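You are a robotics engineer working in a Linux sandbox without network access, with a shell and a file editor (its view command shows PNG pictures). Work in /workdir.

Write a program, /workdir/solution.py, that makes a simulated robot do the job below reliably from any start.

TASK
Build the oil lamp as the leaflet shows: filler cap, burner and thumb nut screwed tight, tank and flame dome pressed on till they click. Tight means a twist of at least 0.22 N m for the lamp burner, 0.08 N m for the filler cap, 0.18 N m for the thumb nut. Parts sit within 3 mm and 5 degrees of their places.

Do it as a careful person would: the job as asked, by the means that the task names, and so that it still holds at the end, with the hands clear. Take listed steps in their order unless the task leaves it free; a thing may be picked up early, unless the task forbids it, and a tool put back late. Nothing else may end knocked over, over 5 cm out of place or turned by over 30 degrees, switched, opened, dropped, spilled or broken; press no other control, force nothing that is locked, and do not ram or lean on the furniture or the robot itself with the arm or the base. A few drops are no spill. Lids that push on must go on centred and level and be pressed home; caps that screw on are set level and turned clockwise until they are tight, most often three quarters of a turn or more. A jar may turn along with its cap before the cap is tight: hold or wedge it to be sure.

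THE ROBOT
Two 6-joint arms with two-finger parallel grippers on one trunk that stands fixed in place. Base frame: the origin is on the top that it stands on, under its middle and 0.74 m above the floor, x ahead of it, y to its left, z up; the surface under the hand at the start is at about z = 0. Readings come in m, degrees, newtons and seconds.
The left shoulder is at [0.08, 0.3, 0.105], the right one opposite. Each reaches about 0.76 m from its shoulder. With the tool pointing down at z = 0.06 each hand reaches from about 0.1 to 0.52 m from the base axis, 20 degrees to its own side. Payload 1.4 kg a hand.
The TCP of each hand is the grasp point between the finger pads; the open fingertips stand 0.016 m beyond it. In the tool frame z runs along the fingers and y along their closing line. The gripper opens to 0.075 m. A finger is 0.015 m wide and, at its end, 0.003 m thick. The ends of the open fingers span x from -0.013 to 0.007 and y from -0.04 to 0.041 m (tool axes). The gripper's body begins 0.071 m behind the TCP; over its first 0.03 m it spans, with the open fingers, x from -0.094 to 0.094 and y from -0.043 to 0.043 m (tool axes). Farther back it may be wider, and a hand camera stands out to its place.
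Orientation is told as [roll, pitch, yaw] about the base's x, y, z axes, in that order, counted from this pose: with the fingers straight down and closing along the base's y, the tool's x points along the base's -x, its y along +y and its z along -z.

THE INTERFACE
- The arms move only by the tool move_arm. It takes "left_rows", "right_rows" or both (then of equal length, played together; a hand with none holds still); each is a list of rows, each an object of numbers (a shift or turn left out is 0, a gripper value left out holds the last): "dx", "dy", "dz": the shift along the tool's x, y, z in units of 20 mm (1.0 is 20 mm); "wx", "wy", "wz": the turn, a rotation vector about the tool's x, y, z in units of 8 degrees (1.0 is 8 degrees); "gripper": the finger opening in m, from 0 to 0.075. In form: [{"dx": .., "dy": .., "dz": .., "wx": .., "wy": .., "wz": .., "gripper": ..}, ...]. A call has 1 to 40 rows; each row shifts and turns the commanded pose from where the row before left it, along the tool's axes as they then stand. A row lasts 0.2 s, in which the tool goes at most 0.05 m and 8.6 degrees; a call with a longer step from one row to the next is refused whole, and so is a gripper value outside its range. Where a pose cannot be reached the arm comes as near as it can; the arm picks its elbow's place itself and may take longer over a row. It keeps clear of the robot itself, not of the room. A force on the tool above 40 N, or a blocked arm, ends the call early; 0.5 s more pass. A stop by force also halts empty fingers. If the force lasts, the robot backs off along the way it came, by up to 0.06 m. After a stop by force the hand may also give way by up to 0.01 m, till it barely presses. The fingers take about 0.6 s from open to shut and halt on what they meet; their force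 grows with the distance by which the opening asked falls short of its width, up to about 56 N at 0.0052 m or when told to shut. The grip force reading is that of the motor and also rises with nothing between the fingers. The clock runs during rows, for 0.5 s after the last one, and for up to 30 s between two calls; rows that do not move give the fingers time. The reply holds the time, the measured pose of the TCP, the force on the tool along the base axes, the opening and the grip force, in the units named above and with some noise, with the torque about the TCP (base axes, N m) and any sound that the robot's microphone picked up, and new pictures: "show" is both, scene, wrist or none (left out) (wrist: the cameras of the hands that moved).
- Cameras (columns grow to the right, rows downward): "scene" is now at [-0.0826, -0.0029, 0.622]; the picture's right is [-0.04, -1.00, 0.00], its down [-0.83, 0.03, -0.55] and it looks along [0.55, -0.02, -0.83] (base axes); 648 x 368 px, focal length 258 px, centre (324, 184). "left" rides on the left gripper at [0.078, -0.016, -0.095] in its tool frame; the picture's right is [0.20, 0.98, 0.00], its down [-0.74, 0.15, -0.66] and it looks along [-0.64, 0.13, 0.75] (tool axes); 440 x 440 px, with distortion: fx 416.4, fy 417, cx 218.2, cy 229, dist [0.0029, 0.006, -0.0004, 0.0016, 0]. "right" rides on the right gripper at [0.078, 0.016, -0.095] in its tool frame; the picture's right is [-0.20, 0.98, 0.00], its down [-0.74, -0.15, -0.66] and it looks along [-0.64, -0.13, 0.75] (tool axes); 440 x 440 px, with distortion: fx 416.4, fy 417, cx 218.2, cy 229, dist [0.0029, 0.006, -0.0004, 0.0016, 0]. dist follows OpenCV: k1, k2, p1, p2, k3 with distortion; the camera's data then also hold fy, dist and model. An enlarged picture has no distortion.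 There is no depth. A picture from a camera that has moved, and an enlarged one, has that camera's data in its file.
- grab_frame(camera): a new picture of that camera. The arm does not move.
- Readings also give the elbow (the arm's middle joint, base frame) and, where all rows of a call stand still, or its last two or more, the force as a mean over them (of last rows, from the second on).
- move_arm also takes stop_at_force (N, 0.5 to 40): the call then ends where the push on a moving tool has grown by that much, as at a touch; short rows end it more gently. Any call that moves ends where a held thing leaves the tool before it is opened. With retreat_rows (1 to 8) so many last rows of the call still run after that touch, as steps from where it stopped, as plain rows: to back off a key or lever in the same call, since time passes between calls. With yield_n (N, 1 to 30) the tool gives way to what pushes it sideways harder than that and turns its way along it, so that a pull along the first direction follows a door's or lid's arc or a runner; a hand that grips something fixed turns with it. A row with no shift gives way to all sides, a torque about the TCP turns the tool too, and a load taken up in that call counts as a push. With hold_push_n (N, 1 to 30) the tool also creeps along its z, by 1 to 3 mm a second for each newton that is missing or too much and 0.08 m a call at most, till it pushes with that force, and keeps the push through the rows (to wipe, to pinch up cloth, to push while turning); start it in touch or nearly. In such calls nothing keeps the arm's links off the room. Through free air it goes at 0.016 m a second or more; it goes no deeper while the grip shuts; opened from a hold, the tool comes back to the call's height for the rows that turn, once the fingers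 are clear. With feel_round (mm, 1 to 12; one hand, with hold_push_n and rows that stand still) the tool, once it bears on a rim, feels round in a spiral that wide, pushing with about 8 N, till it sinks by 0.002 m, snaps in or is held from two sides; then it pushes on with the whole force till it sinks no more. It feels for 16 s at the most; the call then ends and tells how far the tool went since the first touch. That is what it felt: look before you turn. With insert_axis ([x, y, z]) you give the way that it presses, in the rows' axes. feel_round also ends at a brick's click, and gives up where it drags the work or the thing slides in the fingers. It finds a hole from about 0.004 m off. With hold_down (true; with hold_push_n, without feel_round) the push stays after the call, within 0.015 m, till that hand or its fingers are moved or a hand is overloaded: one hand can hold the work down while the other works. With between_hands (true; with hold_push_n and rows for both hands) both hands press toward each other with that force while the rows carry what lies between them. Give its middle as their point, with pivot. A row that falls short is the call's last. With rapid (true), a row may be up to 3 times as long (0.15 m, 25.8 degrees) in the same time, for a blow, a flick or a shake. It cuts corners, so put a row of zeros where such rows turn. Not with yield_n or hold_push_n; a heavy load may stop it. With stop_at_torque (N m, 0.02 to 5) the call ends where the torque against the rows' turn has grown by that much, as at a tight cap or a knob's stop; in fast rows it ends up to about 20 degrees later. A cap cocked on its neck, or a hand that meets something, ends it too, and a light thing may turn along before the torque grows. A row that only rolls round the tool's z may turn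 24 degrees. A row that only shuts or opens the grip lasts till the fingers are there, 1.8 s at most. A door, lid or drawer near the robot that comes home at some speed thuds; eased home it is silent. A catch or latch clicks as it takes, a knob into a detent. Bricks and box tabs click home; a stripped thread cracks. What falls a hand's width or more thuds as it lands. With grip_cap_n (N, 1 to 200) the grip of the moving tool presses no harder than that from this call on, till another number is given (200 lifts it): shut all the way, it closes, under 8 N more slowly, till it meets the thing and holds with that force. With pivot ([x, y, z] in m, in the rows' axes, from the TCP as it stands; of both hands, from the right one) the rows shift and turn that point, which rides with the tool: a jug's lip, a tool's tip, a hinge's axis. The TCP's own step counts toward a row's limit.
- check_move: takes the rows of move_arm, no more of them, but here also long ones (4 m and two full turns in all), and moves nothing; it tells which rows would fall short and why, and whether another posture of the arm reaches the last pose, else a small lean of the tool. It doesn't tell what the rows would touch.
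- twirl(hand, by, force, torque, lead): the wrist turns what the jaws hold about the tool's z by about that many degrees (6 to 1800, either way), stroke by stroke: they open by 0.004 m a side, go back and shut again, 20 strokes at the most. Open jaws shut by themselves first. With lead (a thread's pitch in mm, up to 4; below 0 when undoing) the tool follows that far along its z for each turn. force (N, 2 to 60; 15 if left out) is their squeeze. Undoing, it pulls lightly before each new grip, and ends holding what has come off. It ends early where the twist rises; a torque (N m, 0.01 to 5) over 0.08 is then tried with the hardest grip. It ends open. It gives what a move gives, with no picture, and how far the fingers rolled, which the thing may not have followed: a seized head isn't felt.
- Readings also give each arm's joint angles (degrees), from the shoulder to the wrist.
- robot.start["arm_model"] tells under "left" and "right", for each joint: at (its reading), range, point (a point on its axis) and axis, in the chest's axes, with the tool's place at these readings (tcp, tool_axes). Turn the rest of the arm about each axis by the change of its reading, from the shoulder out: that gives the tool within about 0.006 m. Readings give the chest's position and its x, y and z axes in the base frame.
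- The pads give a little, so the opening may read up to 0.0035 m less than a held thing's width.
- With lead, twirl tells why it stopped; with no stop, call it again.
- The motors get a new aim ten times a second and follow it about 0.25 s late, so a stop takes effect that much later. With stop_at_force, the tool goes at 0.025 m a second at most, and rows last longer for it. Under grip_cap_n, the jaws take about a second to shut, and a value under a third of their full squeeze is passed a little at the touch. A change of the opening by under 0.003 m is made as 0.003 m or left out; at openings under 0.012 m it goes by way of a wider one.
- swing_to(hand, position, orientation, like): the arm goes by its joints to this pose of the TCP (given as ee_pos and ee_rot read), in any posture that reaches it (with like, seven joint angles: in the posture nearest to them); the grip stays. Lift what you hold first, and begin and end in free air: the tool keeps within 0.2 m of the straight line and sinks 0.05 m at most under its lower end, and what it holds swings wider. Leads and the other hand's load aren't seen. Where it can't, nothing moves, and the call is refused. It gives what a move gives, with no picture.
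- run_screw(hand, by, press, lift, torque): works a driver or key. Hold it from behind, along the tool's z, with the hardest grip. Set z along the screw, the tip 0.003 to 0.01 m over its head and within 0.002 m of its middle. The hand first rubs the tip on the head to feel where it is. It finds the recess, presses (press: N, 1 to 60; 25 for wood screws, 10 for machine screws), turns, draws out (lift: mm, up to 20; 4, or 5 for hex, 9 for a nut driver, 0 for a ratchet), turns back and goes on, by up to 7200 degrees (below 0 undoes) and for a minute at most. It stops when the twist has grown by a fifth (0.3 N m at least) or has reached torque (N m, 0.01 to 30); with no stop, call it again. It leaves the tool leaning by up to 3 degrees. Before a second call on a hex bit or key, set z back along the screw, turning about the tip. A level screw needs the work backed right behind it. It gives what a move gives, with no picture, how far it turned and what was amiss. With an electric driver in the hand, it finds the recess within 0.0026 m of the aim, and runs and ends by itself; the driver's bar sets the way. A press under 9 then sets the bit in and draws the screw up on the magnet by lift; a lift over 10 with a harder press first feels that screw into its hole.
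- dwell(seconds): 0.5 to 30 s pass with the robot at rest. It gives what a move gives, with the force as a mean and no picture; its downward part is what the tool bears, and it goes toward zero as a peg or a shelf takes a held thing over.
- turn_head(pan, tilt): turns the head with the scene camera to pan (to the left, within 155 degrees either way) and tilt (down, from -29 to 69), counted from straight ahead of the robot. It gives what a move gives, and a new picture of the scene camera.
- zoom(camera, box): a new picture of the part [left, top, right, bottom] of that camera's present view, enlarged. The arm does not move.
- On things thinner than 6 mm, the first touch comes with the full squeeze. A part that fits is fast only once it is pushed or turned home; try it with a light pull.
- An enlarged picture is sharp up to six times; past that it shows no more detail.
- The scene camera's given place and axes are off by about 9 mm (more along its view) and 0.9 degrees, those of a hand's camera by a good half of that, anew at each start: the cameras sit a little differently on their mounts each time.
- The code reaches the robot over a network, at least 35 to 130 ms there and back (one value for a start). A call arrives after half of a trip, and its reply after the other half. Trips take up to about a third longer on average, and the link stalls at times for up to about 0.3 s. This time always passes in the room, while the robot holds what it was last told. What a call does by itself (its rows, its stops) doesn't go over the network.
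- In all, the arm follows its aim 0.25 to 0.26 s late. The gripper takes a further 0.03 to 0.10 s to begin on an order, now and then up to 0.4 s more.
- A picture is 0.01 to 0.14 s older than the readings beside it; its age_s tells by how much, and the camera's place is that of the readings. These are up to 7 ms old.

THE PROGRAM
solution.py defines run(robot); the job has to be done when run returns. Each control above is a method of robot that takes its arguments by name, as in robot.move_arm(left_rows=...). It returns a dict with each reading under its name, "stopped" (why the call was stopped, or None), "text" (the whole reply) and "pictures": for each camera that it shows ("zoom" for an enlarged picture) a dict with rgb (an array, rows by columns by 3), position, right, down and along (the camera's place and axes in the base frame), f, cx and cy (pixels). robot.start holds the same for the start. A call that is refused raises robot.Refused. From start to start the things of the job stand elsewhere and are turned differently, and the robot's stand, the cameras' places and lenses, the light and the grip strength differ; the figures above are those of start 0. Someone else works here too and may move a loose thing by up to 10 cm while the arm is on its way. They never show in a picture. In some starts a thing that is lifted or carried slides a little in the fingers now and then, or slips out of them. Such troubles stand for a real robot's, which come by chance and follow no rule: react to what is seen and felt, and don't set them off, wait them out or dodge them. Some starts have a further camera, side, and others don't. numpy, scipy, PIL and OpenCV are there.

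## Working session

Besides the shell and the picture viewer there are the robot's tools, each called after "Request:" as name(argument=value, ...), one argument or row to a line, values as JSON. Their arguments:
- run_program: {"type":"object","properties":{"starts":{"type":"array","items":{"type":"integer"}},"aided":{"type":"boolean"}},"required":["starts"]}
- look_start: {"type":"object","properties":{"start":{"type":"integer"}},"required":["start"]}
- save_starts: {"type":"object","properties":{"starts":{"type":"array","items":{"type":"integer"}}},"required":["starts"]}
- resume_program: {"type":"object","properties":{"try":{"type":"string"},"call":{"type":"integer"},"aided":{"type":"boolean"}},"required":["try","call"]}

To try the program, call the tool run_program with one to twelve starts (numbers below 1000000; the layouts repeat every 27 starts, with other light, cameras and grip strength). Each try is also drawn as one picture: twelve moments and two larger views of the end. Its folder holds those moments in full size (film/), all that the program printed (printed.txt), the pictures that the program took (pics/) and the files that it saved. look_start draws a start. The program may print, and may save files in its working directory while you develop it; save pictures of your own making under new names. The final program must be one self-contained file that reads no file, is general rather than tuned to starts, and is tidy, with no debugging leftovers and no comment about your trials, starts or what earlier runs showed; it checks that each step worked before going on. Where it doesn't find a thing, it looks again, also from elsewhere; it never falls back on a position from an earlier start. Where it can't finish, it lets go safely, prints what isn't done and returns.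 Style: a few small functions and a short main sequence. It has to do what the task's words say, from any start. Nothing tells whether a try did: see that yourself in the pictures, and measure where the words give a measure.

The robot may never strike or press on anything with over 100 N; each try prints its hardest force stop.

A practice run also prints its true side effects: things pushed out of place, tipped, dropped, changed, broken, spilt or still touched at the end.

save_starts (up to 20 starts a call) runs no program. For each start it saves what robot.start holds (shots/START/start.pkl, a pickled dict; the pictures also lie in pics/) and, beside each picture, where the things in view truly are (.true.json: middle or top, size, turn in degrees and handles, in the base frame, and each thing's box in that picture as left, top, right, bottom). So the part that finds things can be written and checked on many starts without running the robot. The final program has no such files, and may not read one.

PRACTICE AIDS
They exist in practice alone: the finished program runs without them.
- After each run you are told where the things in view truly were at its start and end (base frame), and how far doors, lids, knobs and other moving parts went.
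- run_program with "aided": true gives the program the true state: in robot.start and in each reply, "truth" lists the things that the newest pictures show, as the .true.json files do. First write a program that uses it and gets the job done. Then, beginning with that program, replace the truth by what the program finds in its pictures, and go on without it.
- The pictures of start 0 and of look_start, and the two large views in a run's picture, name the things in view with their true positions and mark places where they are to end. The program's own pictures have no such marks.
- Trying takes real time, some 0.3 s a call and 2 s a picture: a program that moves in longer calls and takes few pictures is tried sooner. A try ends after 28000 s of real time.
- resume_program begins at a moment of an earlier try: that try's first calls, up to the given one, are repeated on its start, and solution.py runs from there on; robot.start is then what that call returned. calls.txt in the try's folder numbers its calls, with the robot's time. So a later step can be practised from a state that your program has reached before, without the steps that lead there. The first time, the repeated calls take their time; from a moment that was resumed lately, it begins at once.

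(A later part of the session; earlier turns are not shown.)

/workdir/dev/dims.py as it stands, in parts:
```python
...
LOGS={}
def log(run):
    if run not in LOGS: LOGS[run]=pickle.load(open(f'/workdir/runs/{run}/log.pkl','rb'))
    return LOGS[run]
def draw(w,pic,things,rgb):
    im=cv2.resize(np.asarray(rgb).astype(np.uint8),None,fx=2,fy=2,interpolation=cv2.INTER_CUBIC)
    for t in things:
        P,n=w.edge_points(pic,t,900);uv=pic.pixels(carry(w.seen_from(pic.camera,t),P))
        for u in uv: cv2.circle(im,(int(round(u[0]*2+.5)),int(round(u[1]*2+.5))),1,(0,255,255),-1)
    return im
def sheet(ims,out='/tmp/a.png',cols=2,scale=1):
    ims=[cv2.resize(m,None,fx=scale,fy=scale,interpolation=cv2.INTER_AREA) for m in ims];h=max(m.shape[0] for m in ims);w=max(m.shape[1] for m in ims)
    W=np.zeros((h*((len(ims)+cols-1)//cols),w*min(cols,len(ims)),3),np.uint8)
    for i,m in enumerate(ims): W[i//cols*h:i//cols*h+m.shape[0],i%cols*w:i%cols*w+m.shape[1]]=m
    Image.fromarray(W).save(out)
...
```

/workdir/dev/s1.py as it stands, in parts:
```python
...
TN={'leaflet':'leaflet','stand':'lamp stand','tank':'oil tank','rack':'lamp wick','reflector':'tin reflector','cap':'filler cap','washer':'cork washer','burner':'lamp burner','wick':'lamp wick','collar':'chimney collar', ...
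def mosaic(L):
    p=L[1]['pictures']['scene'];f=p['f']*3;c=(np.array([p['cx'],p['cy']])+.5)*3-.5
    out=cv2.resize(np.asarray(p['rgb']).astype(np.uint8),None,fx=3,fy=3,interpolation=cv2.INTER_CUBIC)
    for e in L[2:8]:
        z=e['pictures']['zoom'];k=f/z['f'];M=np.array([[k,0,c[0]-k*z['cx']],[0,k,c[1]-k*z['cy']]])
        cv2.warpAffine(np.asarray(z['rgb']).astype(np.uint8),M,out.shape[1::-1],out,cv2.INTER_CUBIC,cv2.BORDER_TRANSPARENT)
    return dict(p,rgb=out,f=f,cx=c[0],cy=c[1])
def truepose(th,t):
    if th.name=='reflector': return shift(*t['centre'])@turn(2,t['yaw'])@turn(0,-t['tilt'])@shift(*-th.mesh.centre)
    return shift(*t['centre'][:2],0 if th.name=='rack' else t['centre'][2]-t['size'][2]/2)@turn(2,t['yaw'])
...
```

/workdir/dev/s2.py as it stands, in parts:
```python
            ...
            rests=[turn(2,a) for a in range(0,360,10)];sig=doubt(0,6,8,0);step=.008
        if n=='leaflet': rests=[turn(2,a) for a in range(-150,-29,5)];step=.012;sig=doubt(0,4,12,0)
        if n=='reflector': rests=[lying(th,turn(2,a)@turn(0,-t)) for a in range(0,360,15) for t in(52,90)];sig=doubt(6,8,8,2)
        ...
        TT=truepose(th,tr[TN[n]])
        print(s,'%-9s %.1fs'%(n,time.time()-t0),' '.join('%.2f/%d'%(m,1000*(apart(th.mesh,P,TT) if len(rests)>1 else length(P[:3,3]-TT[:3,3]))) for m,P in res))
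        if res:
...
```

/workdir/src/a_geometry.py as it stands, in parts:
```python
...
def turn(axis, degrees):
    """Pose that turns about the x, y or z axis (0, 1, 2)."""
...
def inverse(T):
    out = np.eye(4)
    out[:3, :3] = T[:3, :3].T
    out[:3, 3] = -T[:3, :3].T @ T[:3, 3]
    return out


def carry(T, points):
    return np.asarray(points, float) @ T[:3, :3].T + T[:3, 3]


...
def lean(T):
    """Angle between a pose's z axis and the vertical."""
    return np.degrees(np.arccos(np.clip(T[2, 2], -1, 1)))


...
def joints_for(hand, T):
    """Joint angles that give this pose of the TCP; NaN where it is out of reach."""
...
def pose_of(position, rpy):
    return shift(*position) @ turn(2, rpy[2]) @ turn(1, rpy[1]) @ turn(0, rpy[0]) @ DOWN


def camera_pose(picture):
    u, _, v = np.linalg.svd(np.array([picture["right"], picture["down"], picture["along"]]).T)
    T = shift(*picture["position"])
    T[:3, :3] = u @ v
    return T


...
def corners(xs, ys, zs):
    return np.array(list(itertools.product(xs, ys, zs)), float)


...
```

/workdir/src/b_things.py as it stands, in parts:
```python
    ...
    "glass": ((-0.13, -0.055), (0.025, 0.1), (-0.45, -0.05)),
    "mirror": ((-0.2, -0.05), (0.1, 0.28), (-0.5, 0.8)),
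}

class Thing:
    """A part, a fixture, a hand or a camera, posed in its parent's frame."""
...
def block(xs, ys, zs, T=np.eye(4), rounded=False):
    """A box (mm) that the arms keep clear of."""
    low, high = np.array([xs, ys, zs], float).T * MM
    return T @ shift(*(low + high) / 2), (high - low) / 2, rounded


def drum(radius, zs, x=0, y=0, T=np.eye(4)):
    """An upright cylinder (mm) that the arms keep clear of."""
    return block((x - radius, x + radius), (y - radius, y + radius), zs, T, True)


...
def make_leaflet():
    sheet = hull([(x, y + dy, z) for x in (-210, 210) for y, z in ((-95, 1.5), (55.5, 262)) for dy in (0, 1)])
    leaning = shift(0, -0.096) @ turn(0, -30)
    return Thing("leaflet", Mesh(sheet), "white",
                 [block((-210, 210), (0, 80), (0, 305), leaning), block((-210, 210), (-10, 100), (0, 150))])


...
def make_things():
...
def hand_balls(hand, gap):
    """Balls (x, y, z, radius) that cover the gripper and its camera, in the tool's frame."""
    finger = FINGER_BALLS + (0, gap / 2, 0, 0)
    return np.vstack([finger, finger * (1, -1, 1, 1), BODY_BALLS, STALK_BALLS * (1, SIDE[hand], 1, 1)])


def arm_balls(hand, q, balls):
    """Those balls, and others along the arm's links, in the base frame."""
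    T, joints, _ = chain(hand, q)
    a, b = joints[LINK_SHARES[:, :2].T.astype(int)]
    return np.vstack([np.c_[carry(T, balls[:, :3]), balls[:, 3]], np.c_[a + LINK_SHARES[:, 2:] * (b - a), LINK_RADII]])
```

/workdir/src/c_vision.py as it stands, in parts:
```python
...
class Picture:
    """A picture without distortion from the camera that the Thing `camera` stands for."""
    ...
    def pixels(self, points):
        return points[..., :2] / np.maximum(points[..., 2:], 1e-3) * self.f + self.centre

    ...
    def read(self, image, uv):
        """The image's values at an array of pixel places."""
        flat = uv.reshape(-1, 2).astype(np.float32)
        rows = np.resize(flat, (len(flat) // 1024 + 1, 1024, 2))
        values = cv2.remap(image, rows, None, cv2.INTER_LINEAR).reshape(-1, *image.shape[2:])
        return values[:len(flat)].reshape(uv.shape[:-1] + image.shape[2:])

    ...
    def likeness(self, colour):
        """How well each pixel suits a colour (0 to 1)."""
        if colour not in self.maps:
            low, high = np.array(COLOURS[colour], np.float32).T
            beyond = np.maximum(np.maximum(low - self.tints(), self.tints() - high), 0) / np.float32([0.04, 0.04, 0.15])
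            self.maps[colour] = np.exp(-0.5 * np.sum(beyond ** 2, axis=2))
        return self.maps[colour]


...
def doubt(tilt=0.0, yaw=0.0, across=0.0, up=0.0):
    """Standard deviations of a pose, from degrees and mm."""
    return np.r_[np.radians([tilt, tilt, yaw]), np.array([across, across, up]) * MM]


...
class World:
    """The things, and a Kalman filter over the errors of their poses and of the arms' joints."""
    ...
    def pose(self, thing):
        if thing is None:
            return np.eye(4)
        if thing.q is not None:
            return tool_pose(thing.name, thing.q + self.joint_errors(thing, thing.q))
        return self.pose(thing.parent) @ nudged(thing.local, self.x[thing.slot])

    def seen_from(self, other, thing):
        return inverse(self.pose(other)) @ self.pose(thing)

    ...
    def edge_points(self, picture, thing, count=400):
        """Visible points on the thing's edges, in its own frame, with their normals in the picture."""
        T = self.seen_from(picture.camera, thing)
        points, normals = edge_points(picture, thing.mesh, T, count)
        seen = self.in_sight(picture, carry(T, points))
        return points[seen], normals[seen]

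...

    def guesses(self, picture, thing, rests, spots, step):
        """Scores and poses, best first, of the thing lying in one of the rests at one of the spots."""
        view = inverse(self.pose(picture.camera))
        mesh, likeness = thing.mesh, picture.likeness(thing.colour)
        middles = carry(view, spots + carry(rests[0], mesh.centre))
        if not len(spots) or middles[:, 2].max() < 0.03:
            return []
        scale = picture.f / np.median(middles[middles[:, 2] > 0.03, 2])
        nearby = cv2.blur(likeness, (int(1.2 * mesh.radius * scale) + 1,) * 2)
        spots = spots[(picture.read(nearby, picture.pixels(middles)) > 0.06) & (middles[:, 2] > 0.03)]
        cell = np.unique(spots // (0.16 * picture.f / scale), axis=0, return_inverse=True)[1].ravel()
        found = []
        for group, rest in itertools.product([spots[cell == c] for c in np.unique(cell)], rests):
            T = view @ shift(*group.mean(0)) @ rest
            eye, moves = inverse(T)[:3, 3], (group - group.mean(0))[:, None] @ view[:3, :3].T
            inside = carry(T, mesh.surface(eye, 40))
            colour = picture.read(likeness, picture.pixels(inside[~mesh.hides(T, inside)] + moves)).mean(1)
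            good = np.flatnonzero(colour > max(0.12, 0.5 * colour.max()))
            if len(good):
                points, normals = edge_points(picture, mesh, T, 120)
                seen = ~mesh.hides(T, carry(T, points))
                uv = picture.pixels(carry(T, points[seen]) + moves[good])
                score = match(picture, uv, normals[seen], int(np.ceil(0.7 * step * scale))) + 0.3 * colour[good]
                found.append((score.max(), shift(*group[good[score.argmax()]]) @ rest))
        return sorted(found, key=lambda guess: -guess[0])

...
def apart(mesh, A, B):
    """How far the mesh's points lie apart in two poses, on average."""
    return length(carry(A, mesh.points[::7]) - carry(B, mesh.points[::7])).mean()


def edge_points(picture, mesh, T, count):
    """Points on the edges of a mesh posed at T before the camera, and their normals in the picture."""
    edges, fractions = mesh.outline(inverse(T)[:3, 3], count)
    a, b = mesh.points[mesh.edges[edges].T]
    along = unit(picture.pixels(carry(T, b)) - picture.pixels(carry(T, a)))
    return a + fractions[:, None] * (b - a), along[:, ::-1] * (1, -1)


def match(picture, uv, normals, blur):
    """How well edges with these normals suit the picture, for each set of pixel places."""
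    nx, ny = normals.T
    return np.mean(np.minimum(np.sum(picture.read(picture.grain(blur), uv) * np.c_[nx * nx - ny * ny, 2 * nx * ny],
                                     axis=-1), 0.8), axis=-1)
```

View /tmp/a.png

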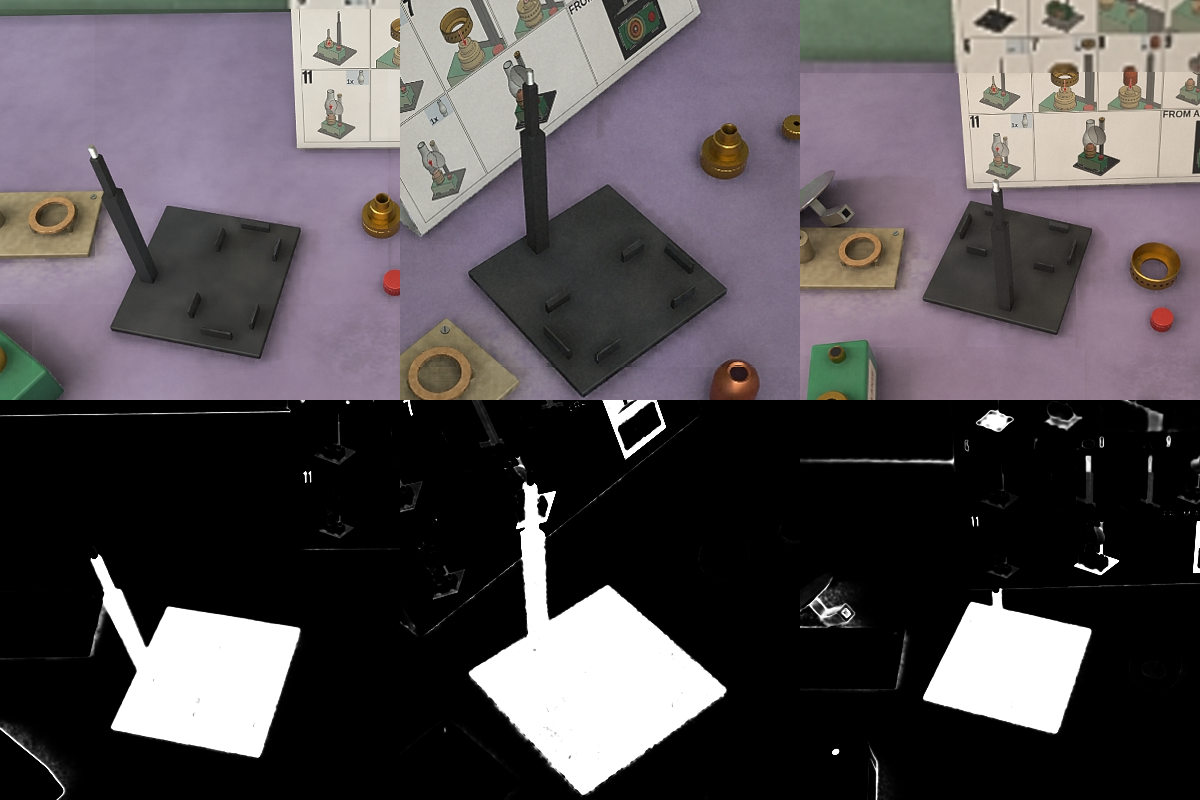

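```bash
cd /workdir/dev; cat > s3.py <<'E'
from s1 import *
ims=[]
for s in(0,2,10,12):
    L=log('013_start%d'%s);d=L[1]['pictures']['scene'];C=camera_pose(d);im=cv2.resize(np.asarray(d['rgb']).astype(np.uint8),None,fx=1.25,fy=1.25)
    for x in np.arange(-.2,1.01,.1):
      for y in np.arange(-.9,.91,.1):
        X=carry(inverse(C),[x,y,0]);uv=((X[:2]/X[2]*d['f']+[d['cx'],d['cy']])*1.25).astype(int)
        cv2.circle(im,(int(uv[0]),int(uv[1])),2 if abs(y)<.01 or abs(x)<.01 or abs(x-.5)<.01 or abs(abs(y)-.5)<.01 else 1,(255,255,0),-1)
    ims.append(im);LOGS.clear()
sheet(ims,cols=2)
E
python3 s3.py
```

```text
(no output)
```

View /tmp/a.png

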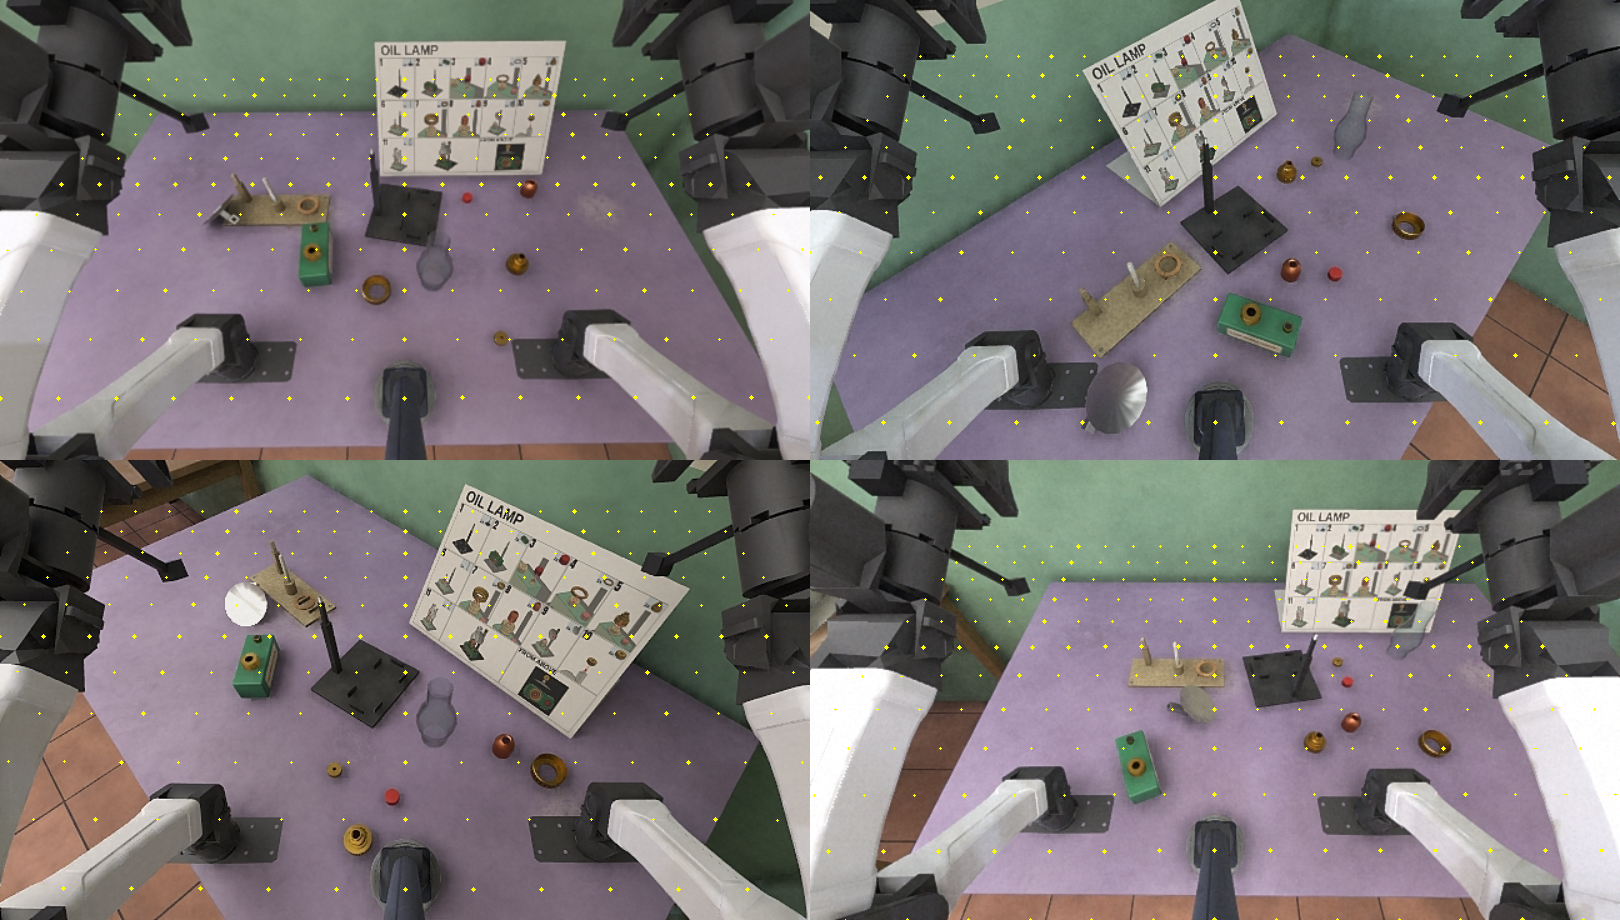

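```bash
cd /workdir/dev; cat > s3.py <<'E'
from s1 import *
ims=[]
for s in(0,2,10,12,7,9):
    L=log('013_start%d'%s);tr={t['name']:t for e in L[:2] for t in e['truth']};d=mosaic(L);C=camera_pose(d)
    w=World();cam=w.add(Thing('head'));w.put(cam,C,doubt(.9,.9,8,8));pic=Picture(cam,d);th=w.add(make_leaflet());w.put(th,truepose(th,tr['leaflet']),doubt(1,.5,3,3));w.fit(pic,th,0)
    uv=pic.pixels(carry(w.seen_from(cam,th),np.array([[-210,55.5,262],[210,55.5,262],[210,-95,1.5],[-210,-95,1.5]])*MM))
    ims.append(cv2.warpPerspective(d['rgb'],cv2.getPerspectiveTransform(uv.astype(np.float32),np.float32([[0,0],[500,0],[500,357],[0,357]])),(500,357)));LOGS.clear()
sheet(ims,cols=3)
E
python3 s3.py
```

```text
(no output)
```

View /tmp/a.png

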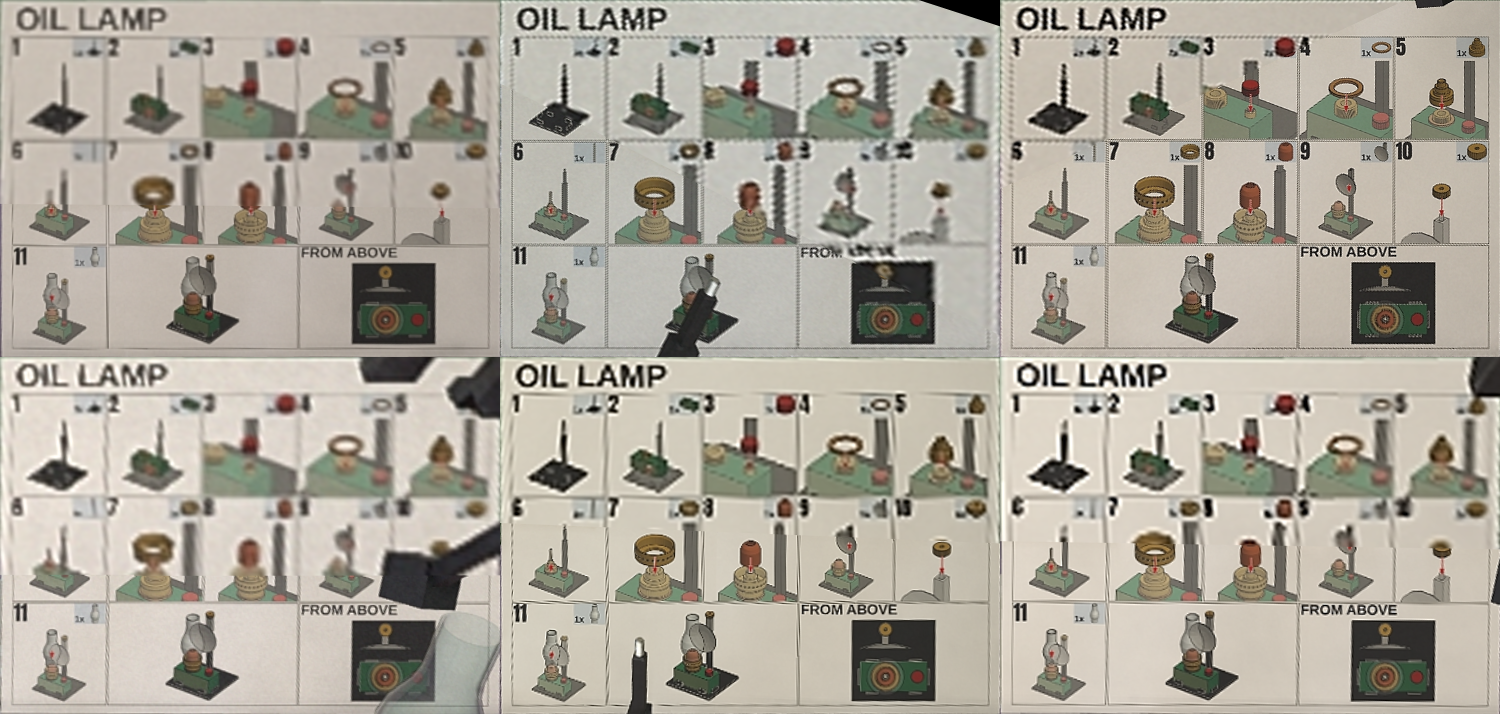

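```bash
cd /workdir; python3 - <<'E'
s=open('src/b_things.py').read()
s=s.replace('''    "mirror": ((-0.2, -0.05), (0.1, 0.28), (-0.5, 0.8)),
''','''    "table": ((-0.02, 0.02), (-0.03, 0.04), (-0.7, 0.3)),
''')
open('src/b_things.py','w').write(s)
s=open('src/c_vision.py').read()
s=s.replace('''        """How well each pixel suits a colour (0 to 1)."""
        if colour not in self.maps:''','''        """How well each pixel suits a colour (0 to 1); a mirror may show any."""
        if colour == "mirror":
            return 1 - 0.4 * self.likeness("table")
        if colour not in self.maps:''')
open('src/c_vision.py','w').write(s)
E
cd dev; python3 - <<'E'
s=open('s2.py').read()
s=s.replace("step=.012;sig=doubt(0,4,12,0)","step=.012;sig=doubt(2,4,12,6)").replace("        TT=","        if n not in('stand','reflector','leaflet','rack'): res=res[:1]\n        TT=").replace("        print(s,","        if n in('stand','reflector','leaflet','rack'): print(s,")
open('s2.py','w').write(s)
E
(python3 s2.py 0 1 3 4 6 7 > /tmp/s2a.txt & python3 s2.py 2 8 9 10 11 12 > /tmp/s2b.txt; wait); cat /tmp/s2a.txt /tmp/s2b.txt | sort -k2,2 -s | awk '{printf "%s %s:", $1, substr($2,1,4); for(i=3;i<=6&&i<=NF;i++) printf " %s",$i; printf (NR%4? " | ":"\n")}'
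```

```text
0 leaf: 3.0s 0.51/23 0.37/96 | 1 leaf: 2.7s 0.72/20 0.47/77 0.25/192 | 3 leaf: 2.6s 0.56/26 0.39/89 0.29/176 | 4 leaf: 2.8s 0.71/9 0.24/180
6 leaf: 2.7s 0.70/14 0.34/80 | 7 leaf: 2.6s 0.72/10 0.57/62 0.38/88 | 2 leaf: 2.8s 0.72/9 0.69/47 0.15/525 | 8 leaf: 2.4s 0.70/15 0.28/104
9 leaf: 2.6s 0.62/27 0.37/72 | 10 leaf: 2.7s 0.77/12 0.65/37 0.34/178 | 11 leaf: 2.7s 0.68/22 0.34/71 | 12 leaf: 2.8s 0.61/7
0 rack: 1.6s 0.52/6 0.25/148 | 1 rack: 0.8s 0.65/20 0.41/148 0.35/36 | 3 rack: 1.2s 0.54/13 0.30/40 0.16/174 | 4 rack: 0.9s 0.64/8 0.28/63 0.26/162
6 rack: 1.0s 0.63/16 0.28/145 0.28/44 | 7 rack: 0.9s 0.65/10 0.41/146 0.28/42 | 2 rack: 1.5s 0.51/5 0.31/144 0.24/53 | 8 rack: 1.1s 0.62/8 0.27/75 0.18/185
9 rack: 1.2s 0.63/25 0.42/149 | 10 rack: 1.2s 0.51/12 0.20/147 | 11 rack: 1.1s 0.63/17 0.28/155 | 12 rack: 1.0s 0.54/11 0.30/157 0.28/148
0 refl: 7.6s 0.30/172 0.29/179 0.26/176 | 1 refl: 6.3s 0.72/18 0.72/25 0.35/33 | 3 refl: 6.3s 0.54/705 0.40/704 0.37/696 | 4 refl: 6.2s 0.30/122 0.29/116 0.27/120
6 refl: 6.4s 0.36/150 0.30/147 0.30/152 | 7 refl: 6.6s 0.83/20 0.80/10 0.31/34 | 2 refl: 6.2s 0.55/53 0.45/55 0.26/683 | 8 refl: 7.1s 0.30/221 0.27/253 0.27/248
9 refl: 6.1s 0.31/168 0.22/183 0.21/188 | 10 refl: 6.2s 0.85/13 0.83/13 0.42/25 | 11 refl: 6.2s 0.81/16 0.26/204 0.25/203 | 12 refl: 7.0s 0.48/13 0.40/431 0.21/112
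0 stan: 3.0s 0.59/5 0.31/153 0.23/108 | 1 stan: 3.5s 0.68/14 0.34/151 0.32/107 | 3 stan: 3.1s 0.55/6 0.21/108 0.19/116 | 4 stan: 3.1s 0.53/9 0.26/378 0.25/107
6 stan: 3.5s 0.62/13 0.26/151 0.18/577 | 7 stan: 3.4s 0.59/7 0.36/155 | 2 stan: 3.2s 0.57/7 0.31/108 0.27/154 | 8 stan: 2.9s 0.57/11 0.34/152 0.20/106
9 stan: 3.2s 0.62/18 0.22/107 | 10 stan: 3.3s 0.68/9 0.31/152 0.22/109 | 11 stan: 2.9s 0.52/17 0.25/108 | 12 stan: 2.9s 0.58/8 0.30/155 0.25/108
```

```bash
cd /workdir/dev; cat > s4.py <<'E'
from s1 import *
def grid(step,xs=(-0.02,0.72),ys=(-0.72,0.72)): return corners(np.arange(*xs,step),np.arange(*ys,step),[0])
def lying(th,R):
    T=R.copy();c=carry(R,th.mesh.centre);T[:3,3]=-c[0],-c[1],-carry(R,th.mesh.points)[:,2].min();return T
ims=[]
for s in map(int,sys.argv[1:]):
    L=log('013_start%d'%s);tr={t['name']:t for e in L[:2] for t in e['truth']};d=mosaic(L)
    w=World();cam=w.add(Thing('head'));w.put(cam,camera_pose(d),doubt(.9,.9,8,8));pic=Picture(cam,d);T=[w.add(t) for t in make_things()]
    for th in T[1:4]+T[5:]+T[4:5]: w.put(th,truepose(th,tr[TN[th.name]]),doubt(10,10,5,5) if th.name in('reflector','washer') else doubt(0,.5,.5));q=w.fit(pic,th,0)
    TT=w.pose(th);low=carry(TT,th.mesh.points)[:,2].min();X=w.seen_from(cam,th);P,N=w.edge_points(pic,th,120)
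    sc=[match(pic,pic.pixels(carry(X,P)),N,b) for b in(2,3,4,6)]
    uv=pic.pixels(carry(X,th.mesh.centre)).astype(int);ims.append(draw(w,pic,[th],d['rgb'])[2*uv[1]-150:2*uv[1]+150,2*uv[0]-150:2*uv[0]+150]);th.local=None
    rests=[lying(th,turn(2,a)@turn(0,-t)) for a in range(0,360,15) for t in(52,90)]
    G=w.guesses(pic,th,rests,grid(.008),.008);i=np.argmin([apart(th.mesh,g[1],TT) for g in G[:400]])
    print(s,'q %.2f low %.1f lean %.0f'%(q,low*1e3,lean(TT)),np.array(sc),'best %.2f 20th %.2f'%(G[0][0],G[20][0]),'true rank',i,'%.2f %.0fmm'%(G[i][0],1e3*apart(th.mesh,G[i][1],TT)));LOGS.clear()
sheet(ims,cols=4)
E
python3 s4.py 0 2 3 4 6 8 9 12
```

```text
0 q 0.66 low 0.7 lean 44 [0.65 0.63 0.61 0.54] best 0.95 20th 0.86 true rank 148 0.76 14mm
2 q 0.39 low -5.9 lean 94 [0.42 0.43 0.44 0.47] best 0.96 20th 0.88 true rank 54 0.84 7mm
3 q 0.72 low -1.3 lean 51 [0.67 0.65 0.63 0.61] best 0.98 20th 0.91 true rank 88 0.80 5mm
4 q 0.69 low 0.0 lean 52 [0.59 0.54 0.48 0.38] best 0.90 20th 0.85 true rank 390 0.68 54mm
6 q 0.67 low 0.5 lean 52 [0.68 0.64 0.61 0.56] best 0.97 20th 0.88 true rank 156 0.78 3mm
8 q 0.61 low -1.1 lean 52 [0.64 0.64 0.62 0.54] best 0.91 20th 0.86 true rank 53 0.80 5mm
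9 q 0.70 low -0.3 lean 52 [0.63 0.62 0.6  0.57] best 0.91 20th 0.86 true rank 300 0.72 4mm
12 q 0.61 low 0.4 lean 52 [0.65 0.64 0.64 0.63] best 0.89 20th 0.84 true rank 7 0.87 4mm
```

View /tmp/a.png

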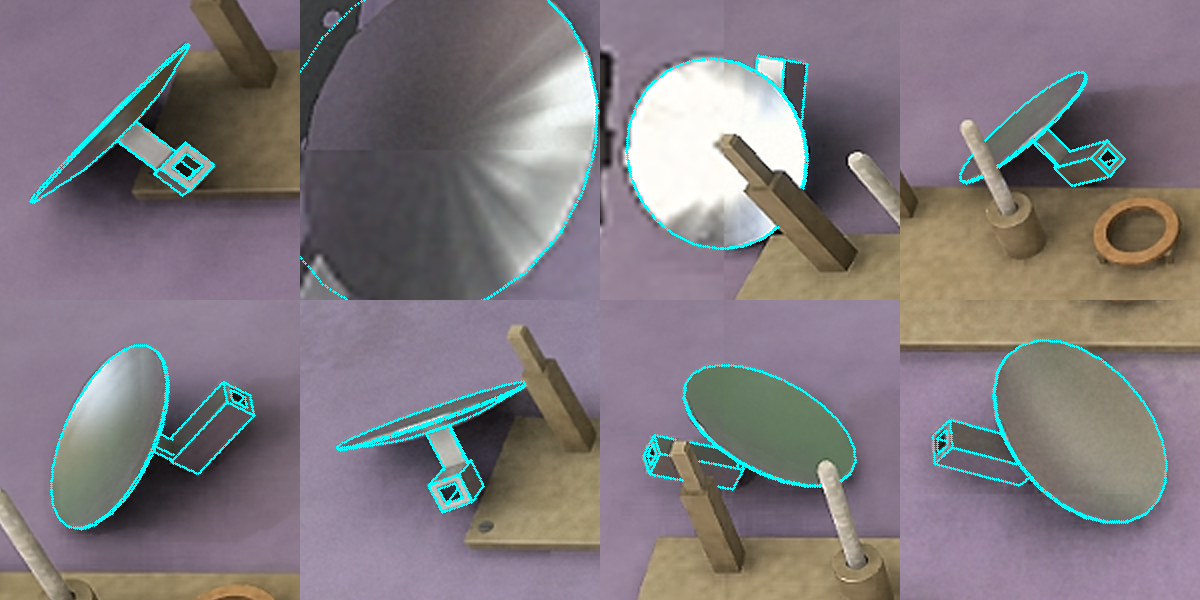

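```bash
cd /workdir; python3 - <<'E'
s=open('src/c_vision.py').read()
s=s.replace('''    def guesses(self, picture, thing, rests, spots, step):
        """Scores and poses, best first, of the thing lying in one of the rests at one of the spots."""
        view = inverse(self.pose(picture.camera))
        mesh, likeness = thing.mesh, picture.likeness(thing.colour)
''','''    def covered(self, picture):
        """Mask of the pixels that show things already known."""
        mask = np.zeros(picture.rgb.shape[:2], np.uint8)
        for thing in self.things.values():
            if thing.mesh and thing.local is not None:
                points = carry(self.seen_from(picture.camera, thing), thing.mesh.points)
                for face in thing.mesh.faces[np.all(points[thing.mesh.faces, 2] > 0.02, axis=1)]:
                    cv2.fillConvexPoly(mask, picture.pixels(points[face]).astype(np.int32), 1)
        return cv2.dilate(mask, np.ones((7, 7), np.uint8))

    def guesses(self, picture, thing, rests, spots, step):
        """Scores and poses, best first, of the thing lying in one of the rests at one of the spots."""
        view = inverse(self.pose(picture.camera))
        mesh, likeness, fresh = thing.mesh, picture.likeness(thing.colour), 1 - np.float32(0.6) * self.covered(picture)
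''')
s=s.replace('''score = match(picture, uv, normals[seen], int(np.ceil(0.7 * step * scale))) + 0.3 * colour[good]''','''score = match(picture, uv, normals[seen], int(np.ceil(0.7 * step * scale))) + 0.3 * colour[good]
                score *= picture.read(fresh, uv).mean(1)''')
open('src/c_vision.py','w').write(s)
E
cd dev; python3 s4.py 0 2 3 4 6 8 9 12
```

```text
0 q 0.66 low 0.7 lean 44 [0.65 0.63 0.61 0.54] best 0.88 20th 0.83 true rank 366 0.66 262mm
2 q 0.39 low -5.9 lean 94 [0.42 0.43 0.44 0.47] best 0.96 20th 0.87 true rank 45 0.84 7mm
3 q 0.72 low -1.3 lean 51 [0.67 0.65 0.63 0.61] best 0.92 20th 0.84 true rank 166 0.72 5mm
4 q 0.69 low 0.0 lean 52 [0.59 0.54 0.48 0.38] best 0.85 20th 0.80 true rank 338 0.66 243mm
6 q 0.67 low 0.5 lean 52 [0.68 0.64 0.61 0.56] best 0.92 20th 0.86 true rank 89 0.78 3mm
8 q 0.61 low -1.1 lean 52 [0.64 0.64 0.62 0.54] best 0.88 20th 0.81 true rank 42 0.78 5mm
9 q 0.70 low -0.3 lean 52 [0.63 0.62 0.6  0.57] best 0.91 20th 0.82 true rank 210 0.71 6mm
12 q 0.61 low 0.4 lean 52 [0.65 0.64 0.64 0.63] best 0.88 20th 0.83 true rank 20 0.83 6mm
```

```bash
cd /workdir/dev; python3 - <<'E'
s=open('s4.py').read()
s=s.replace(";ims.append(draw(w,pic,[th],d['rgb'])[2*uv[1]-150:2*uv[1]+150,2*uv[0]-150:2*uv[0]+150])","")
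s=s.replace("    print(s,","""    im=d['rgb'].copy()
    for g in G[:150]:
        u=pic.pixels(carry(inverse(w.pose(cam))@g[1],th.mesh.centre)).astype(int);cv2.circle(im,(int(u[0]),int(u[1])),6,(255,255,0),-1)
    ims.append(im)
    print(s,""").replace("cols=4","cols=2,scale=.4")
open('s4b.py','w').write(s)
E
python3 s4b.py 0 2 4 9
```

```text
0 q 0.66 low 0.7 lean 44 [0.65 0.63 0.61 0.54] best 0.88 20th 0.83 true rank 366 0.66 262mm
2 q 0.39 low -5.9 lean 94 [0.42 0.43 0.44 0.47] best 0.96 20th 0.87 true rank 45 0.84 7mm
4 q 0.69 low 0.0 lean 52 [0.59 0.54 0.48 0.38] best 0.85 20th 0.80 true rank 338 0.66 243mm
9 q 0.70 low -0.3 lean 52 [0.63 0.62 0.6  0.57] best 0.91 20th 0.82 true rank 210 0.71 6mm
```

View /tmp/a.png

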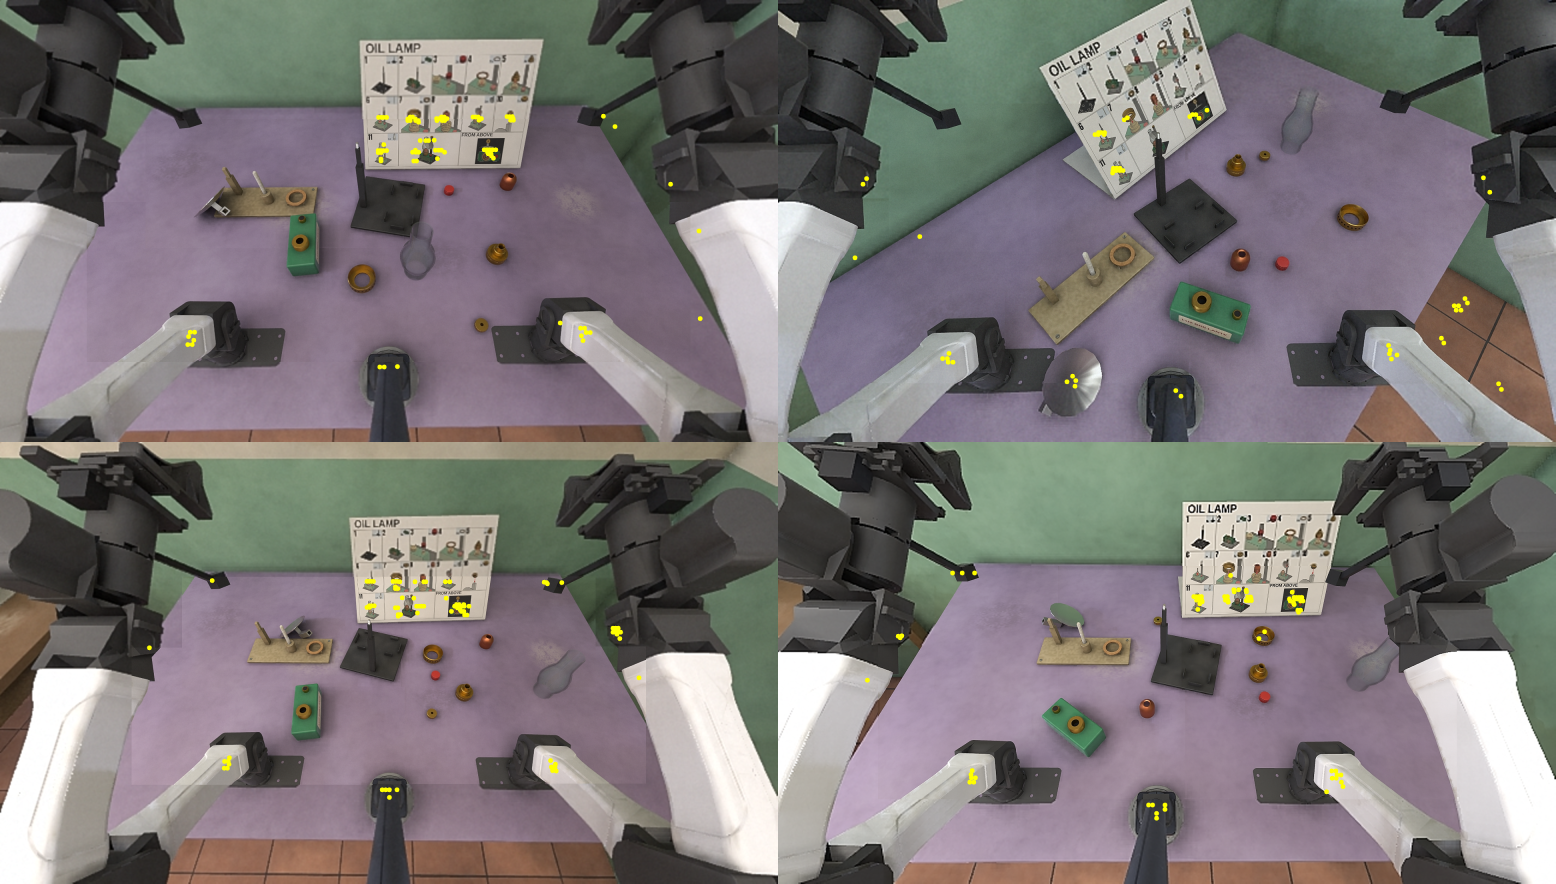

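```bash
cd /workdir/dev; cat > s5.py <<'E'
from s1 import *
ims=[]
B=[drum(55,(0,15),0),drum(38,(0,90),0),drum(25,(90,500),-10)]+[b for y in(-300,300) for b in(drum(55,(0,150),60,y),block((22,98),(y-100,y+100),(0,6)))]
for s in(4,12):
    L=log('013_start%d'%s);tr={t['name']:t for e in L[:2] for t in e['truth']};d=mosaic(L)
    w=World();cam=w.add(Thing('head'));w.put(cam,camera_pose(d),doubt(.9,.9,8,8));pic=Picture(cam,d);T=[w.add(t) for t in make_things()]
    for th in T[1:4]+T[5:]: w.put(th,truepose(th,tr[TN[th.name]]),doubt(0,.5,.5));w.fit(pic,th,0)
    V=inverse(w.pose(cam));im=d['rgb'].copy()
    for X,h,r in B:
        a=np.linspace(0,2*np.pi,40)
        for z in(-1,1):
            P=np.c_[h[0]*np.cos(a),h[0]*np.sin(a),z*h[2]+0*a] if r else np.array([(1,1,z),(1,-1,z),(-1,-1,z),(-1,1,z)])*h
            cv2.polylines(im,[pic.pixels(carry(V@X,P)).astype(np.int32)],True,(255,255,0),1)
    for hnd in SIDE:
        q=joints_for(hnd,pose_of(L[1][hnd+'_ee_pos'],L[1][hnd+'_ee_rot']))
        for b in arm_balls(hnd,q,hand_balls(hnd,.075)):
            X=carry(V,b[:3])
            if X[2]>.03: u=pic.pixels(X);cv2.circle(im,(int(u[0]),int(u[1])),int(b[3]/X[2]*pic.f),(0,255,255),1)
    ims.append(im);LOGS.clear()
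sheet(ims,cols=1,scale=.7)
E
python3 s5.py
```

```text
(no output)
```

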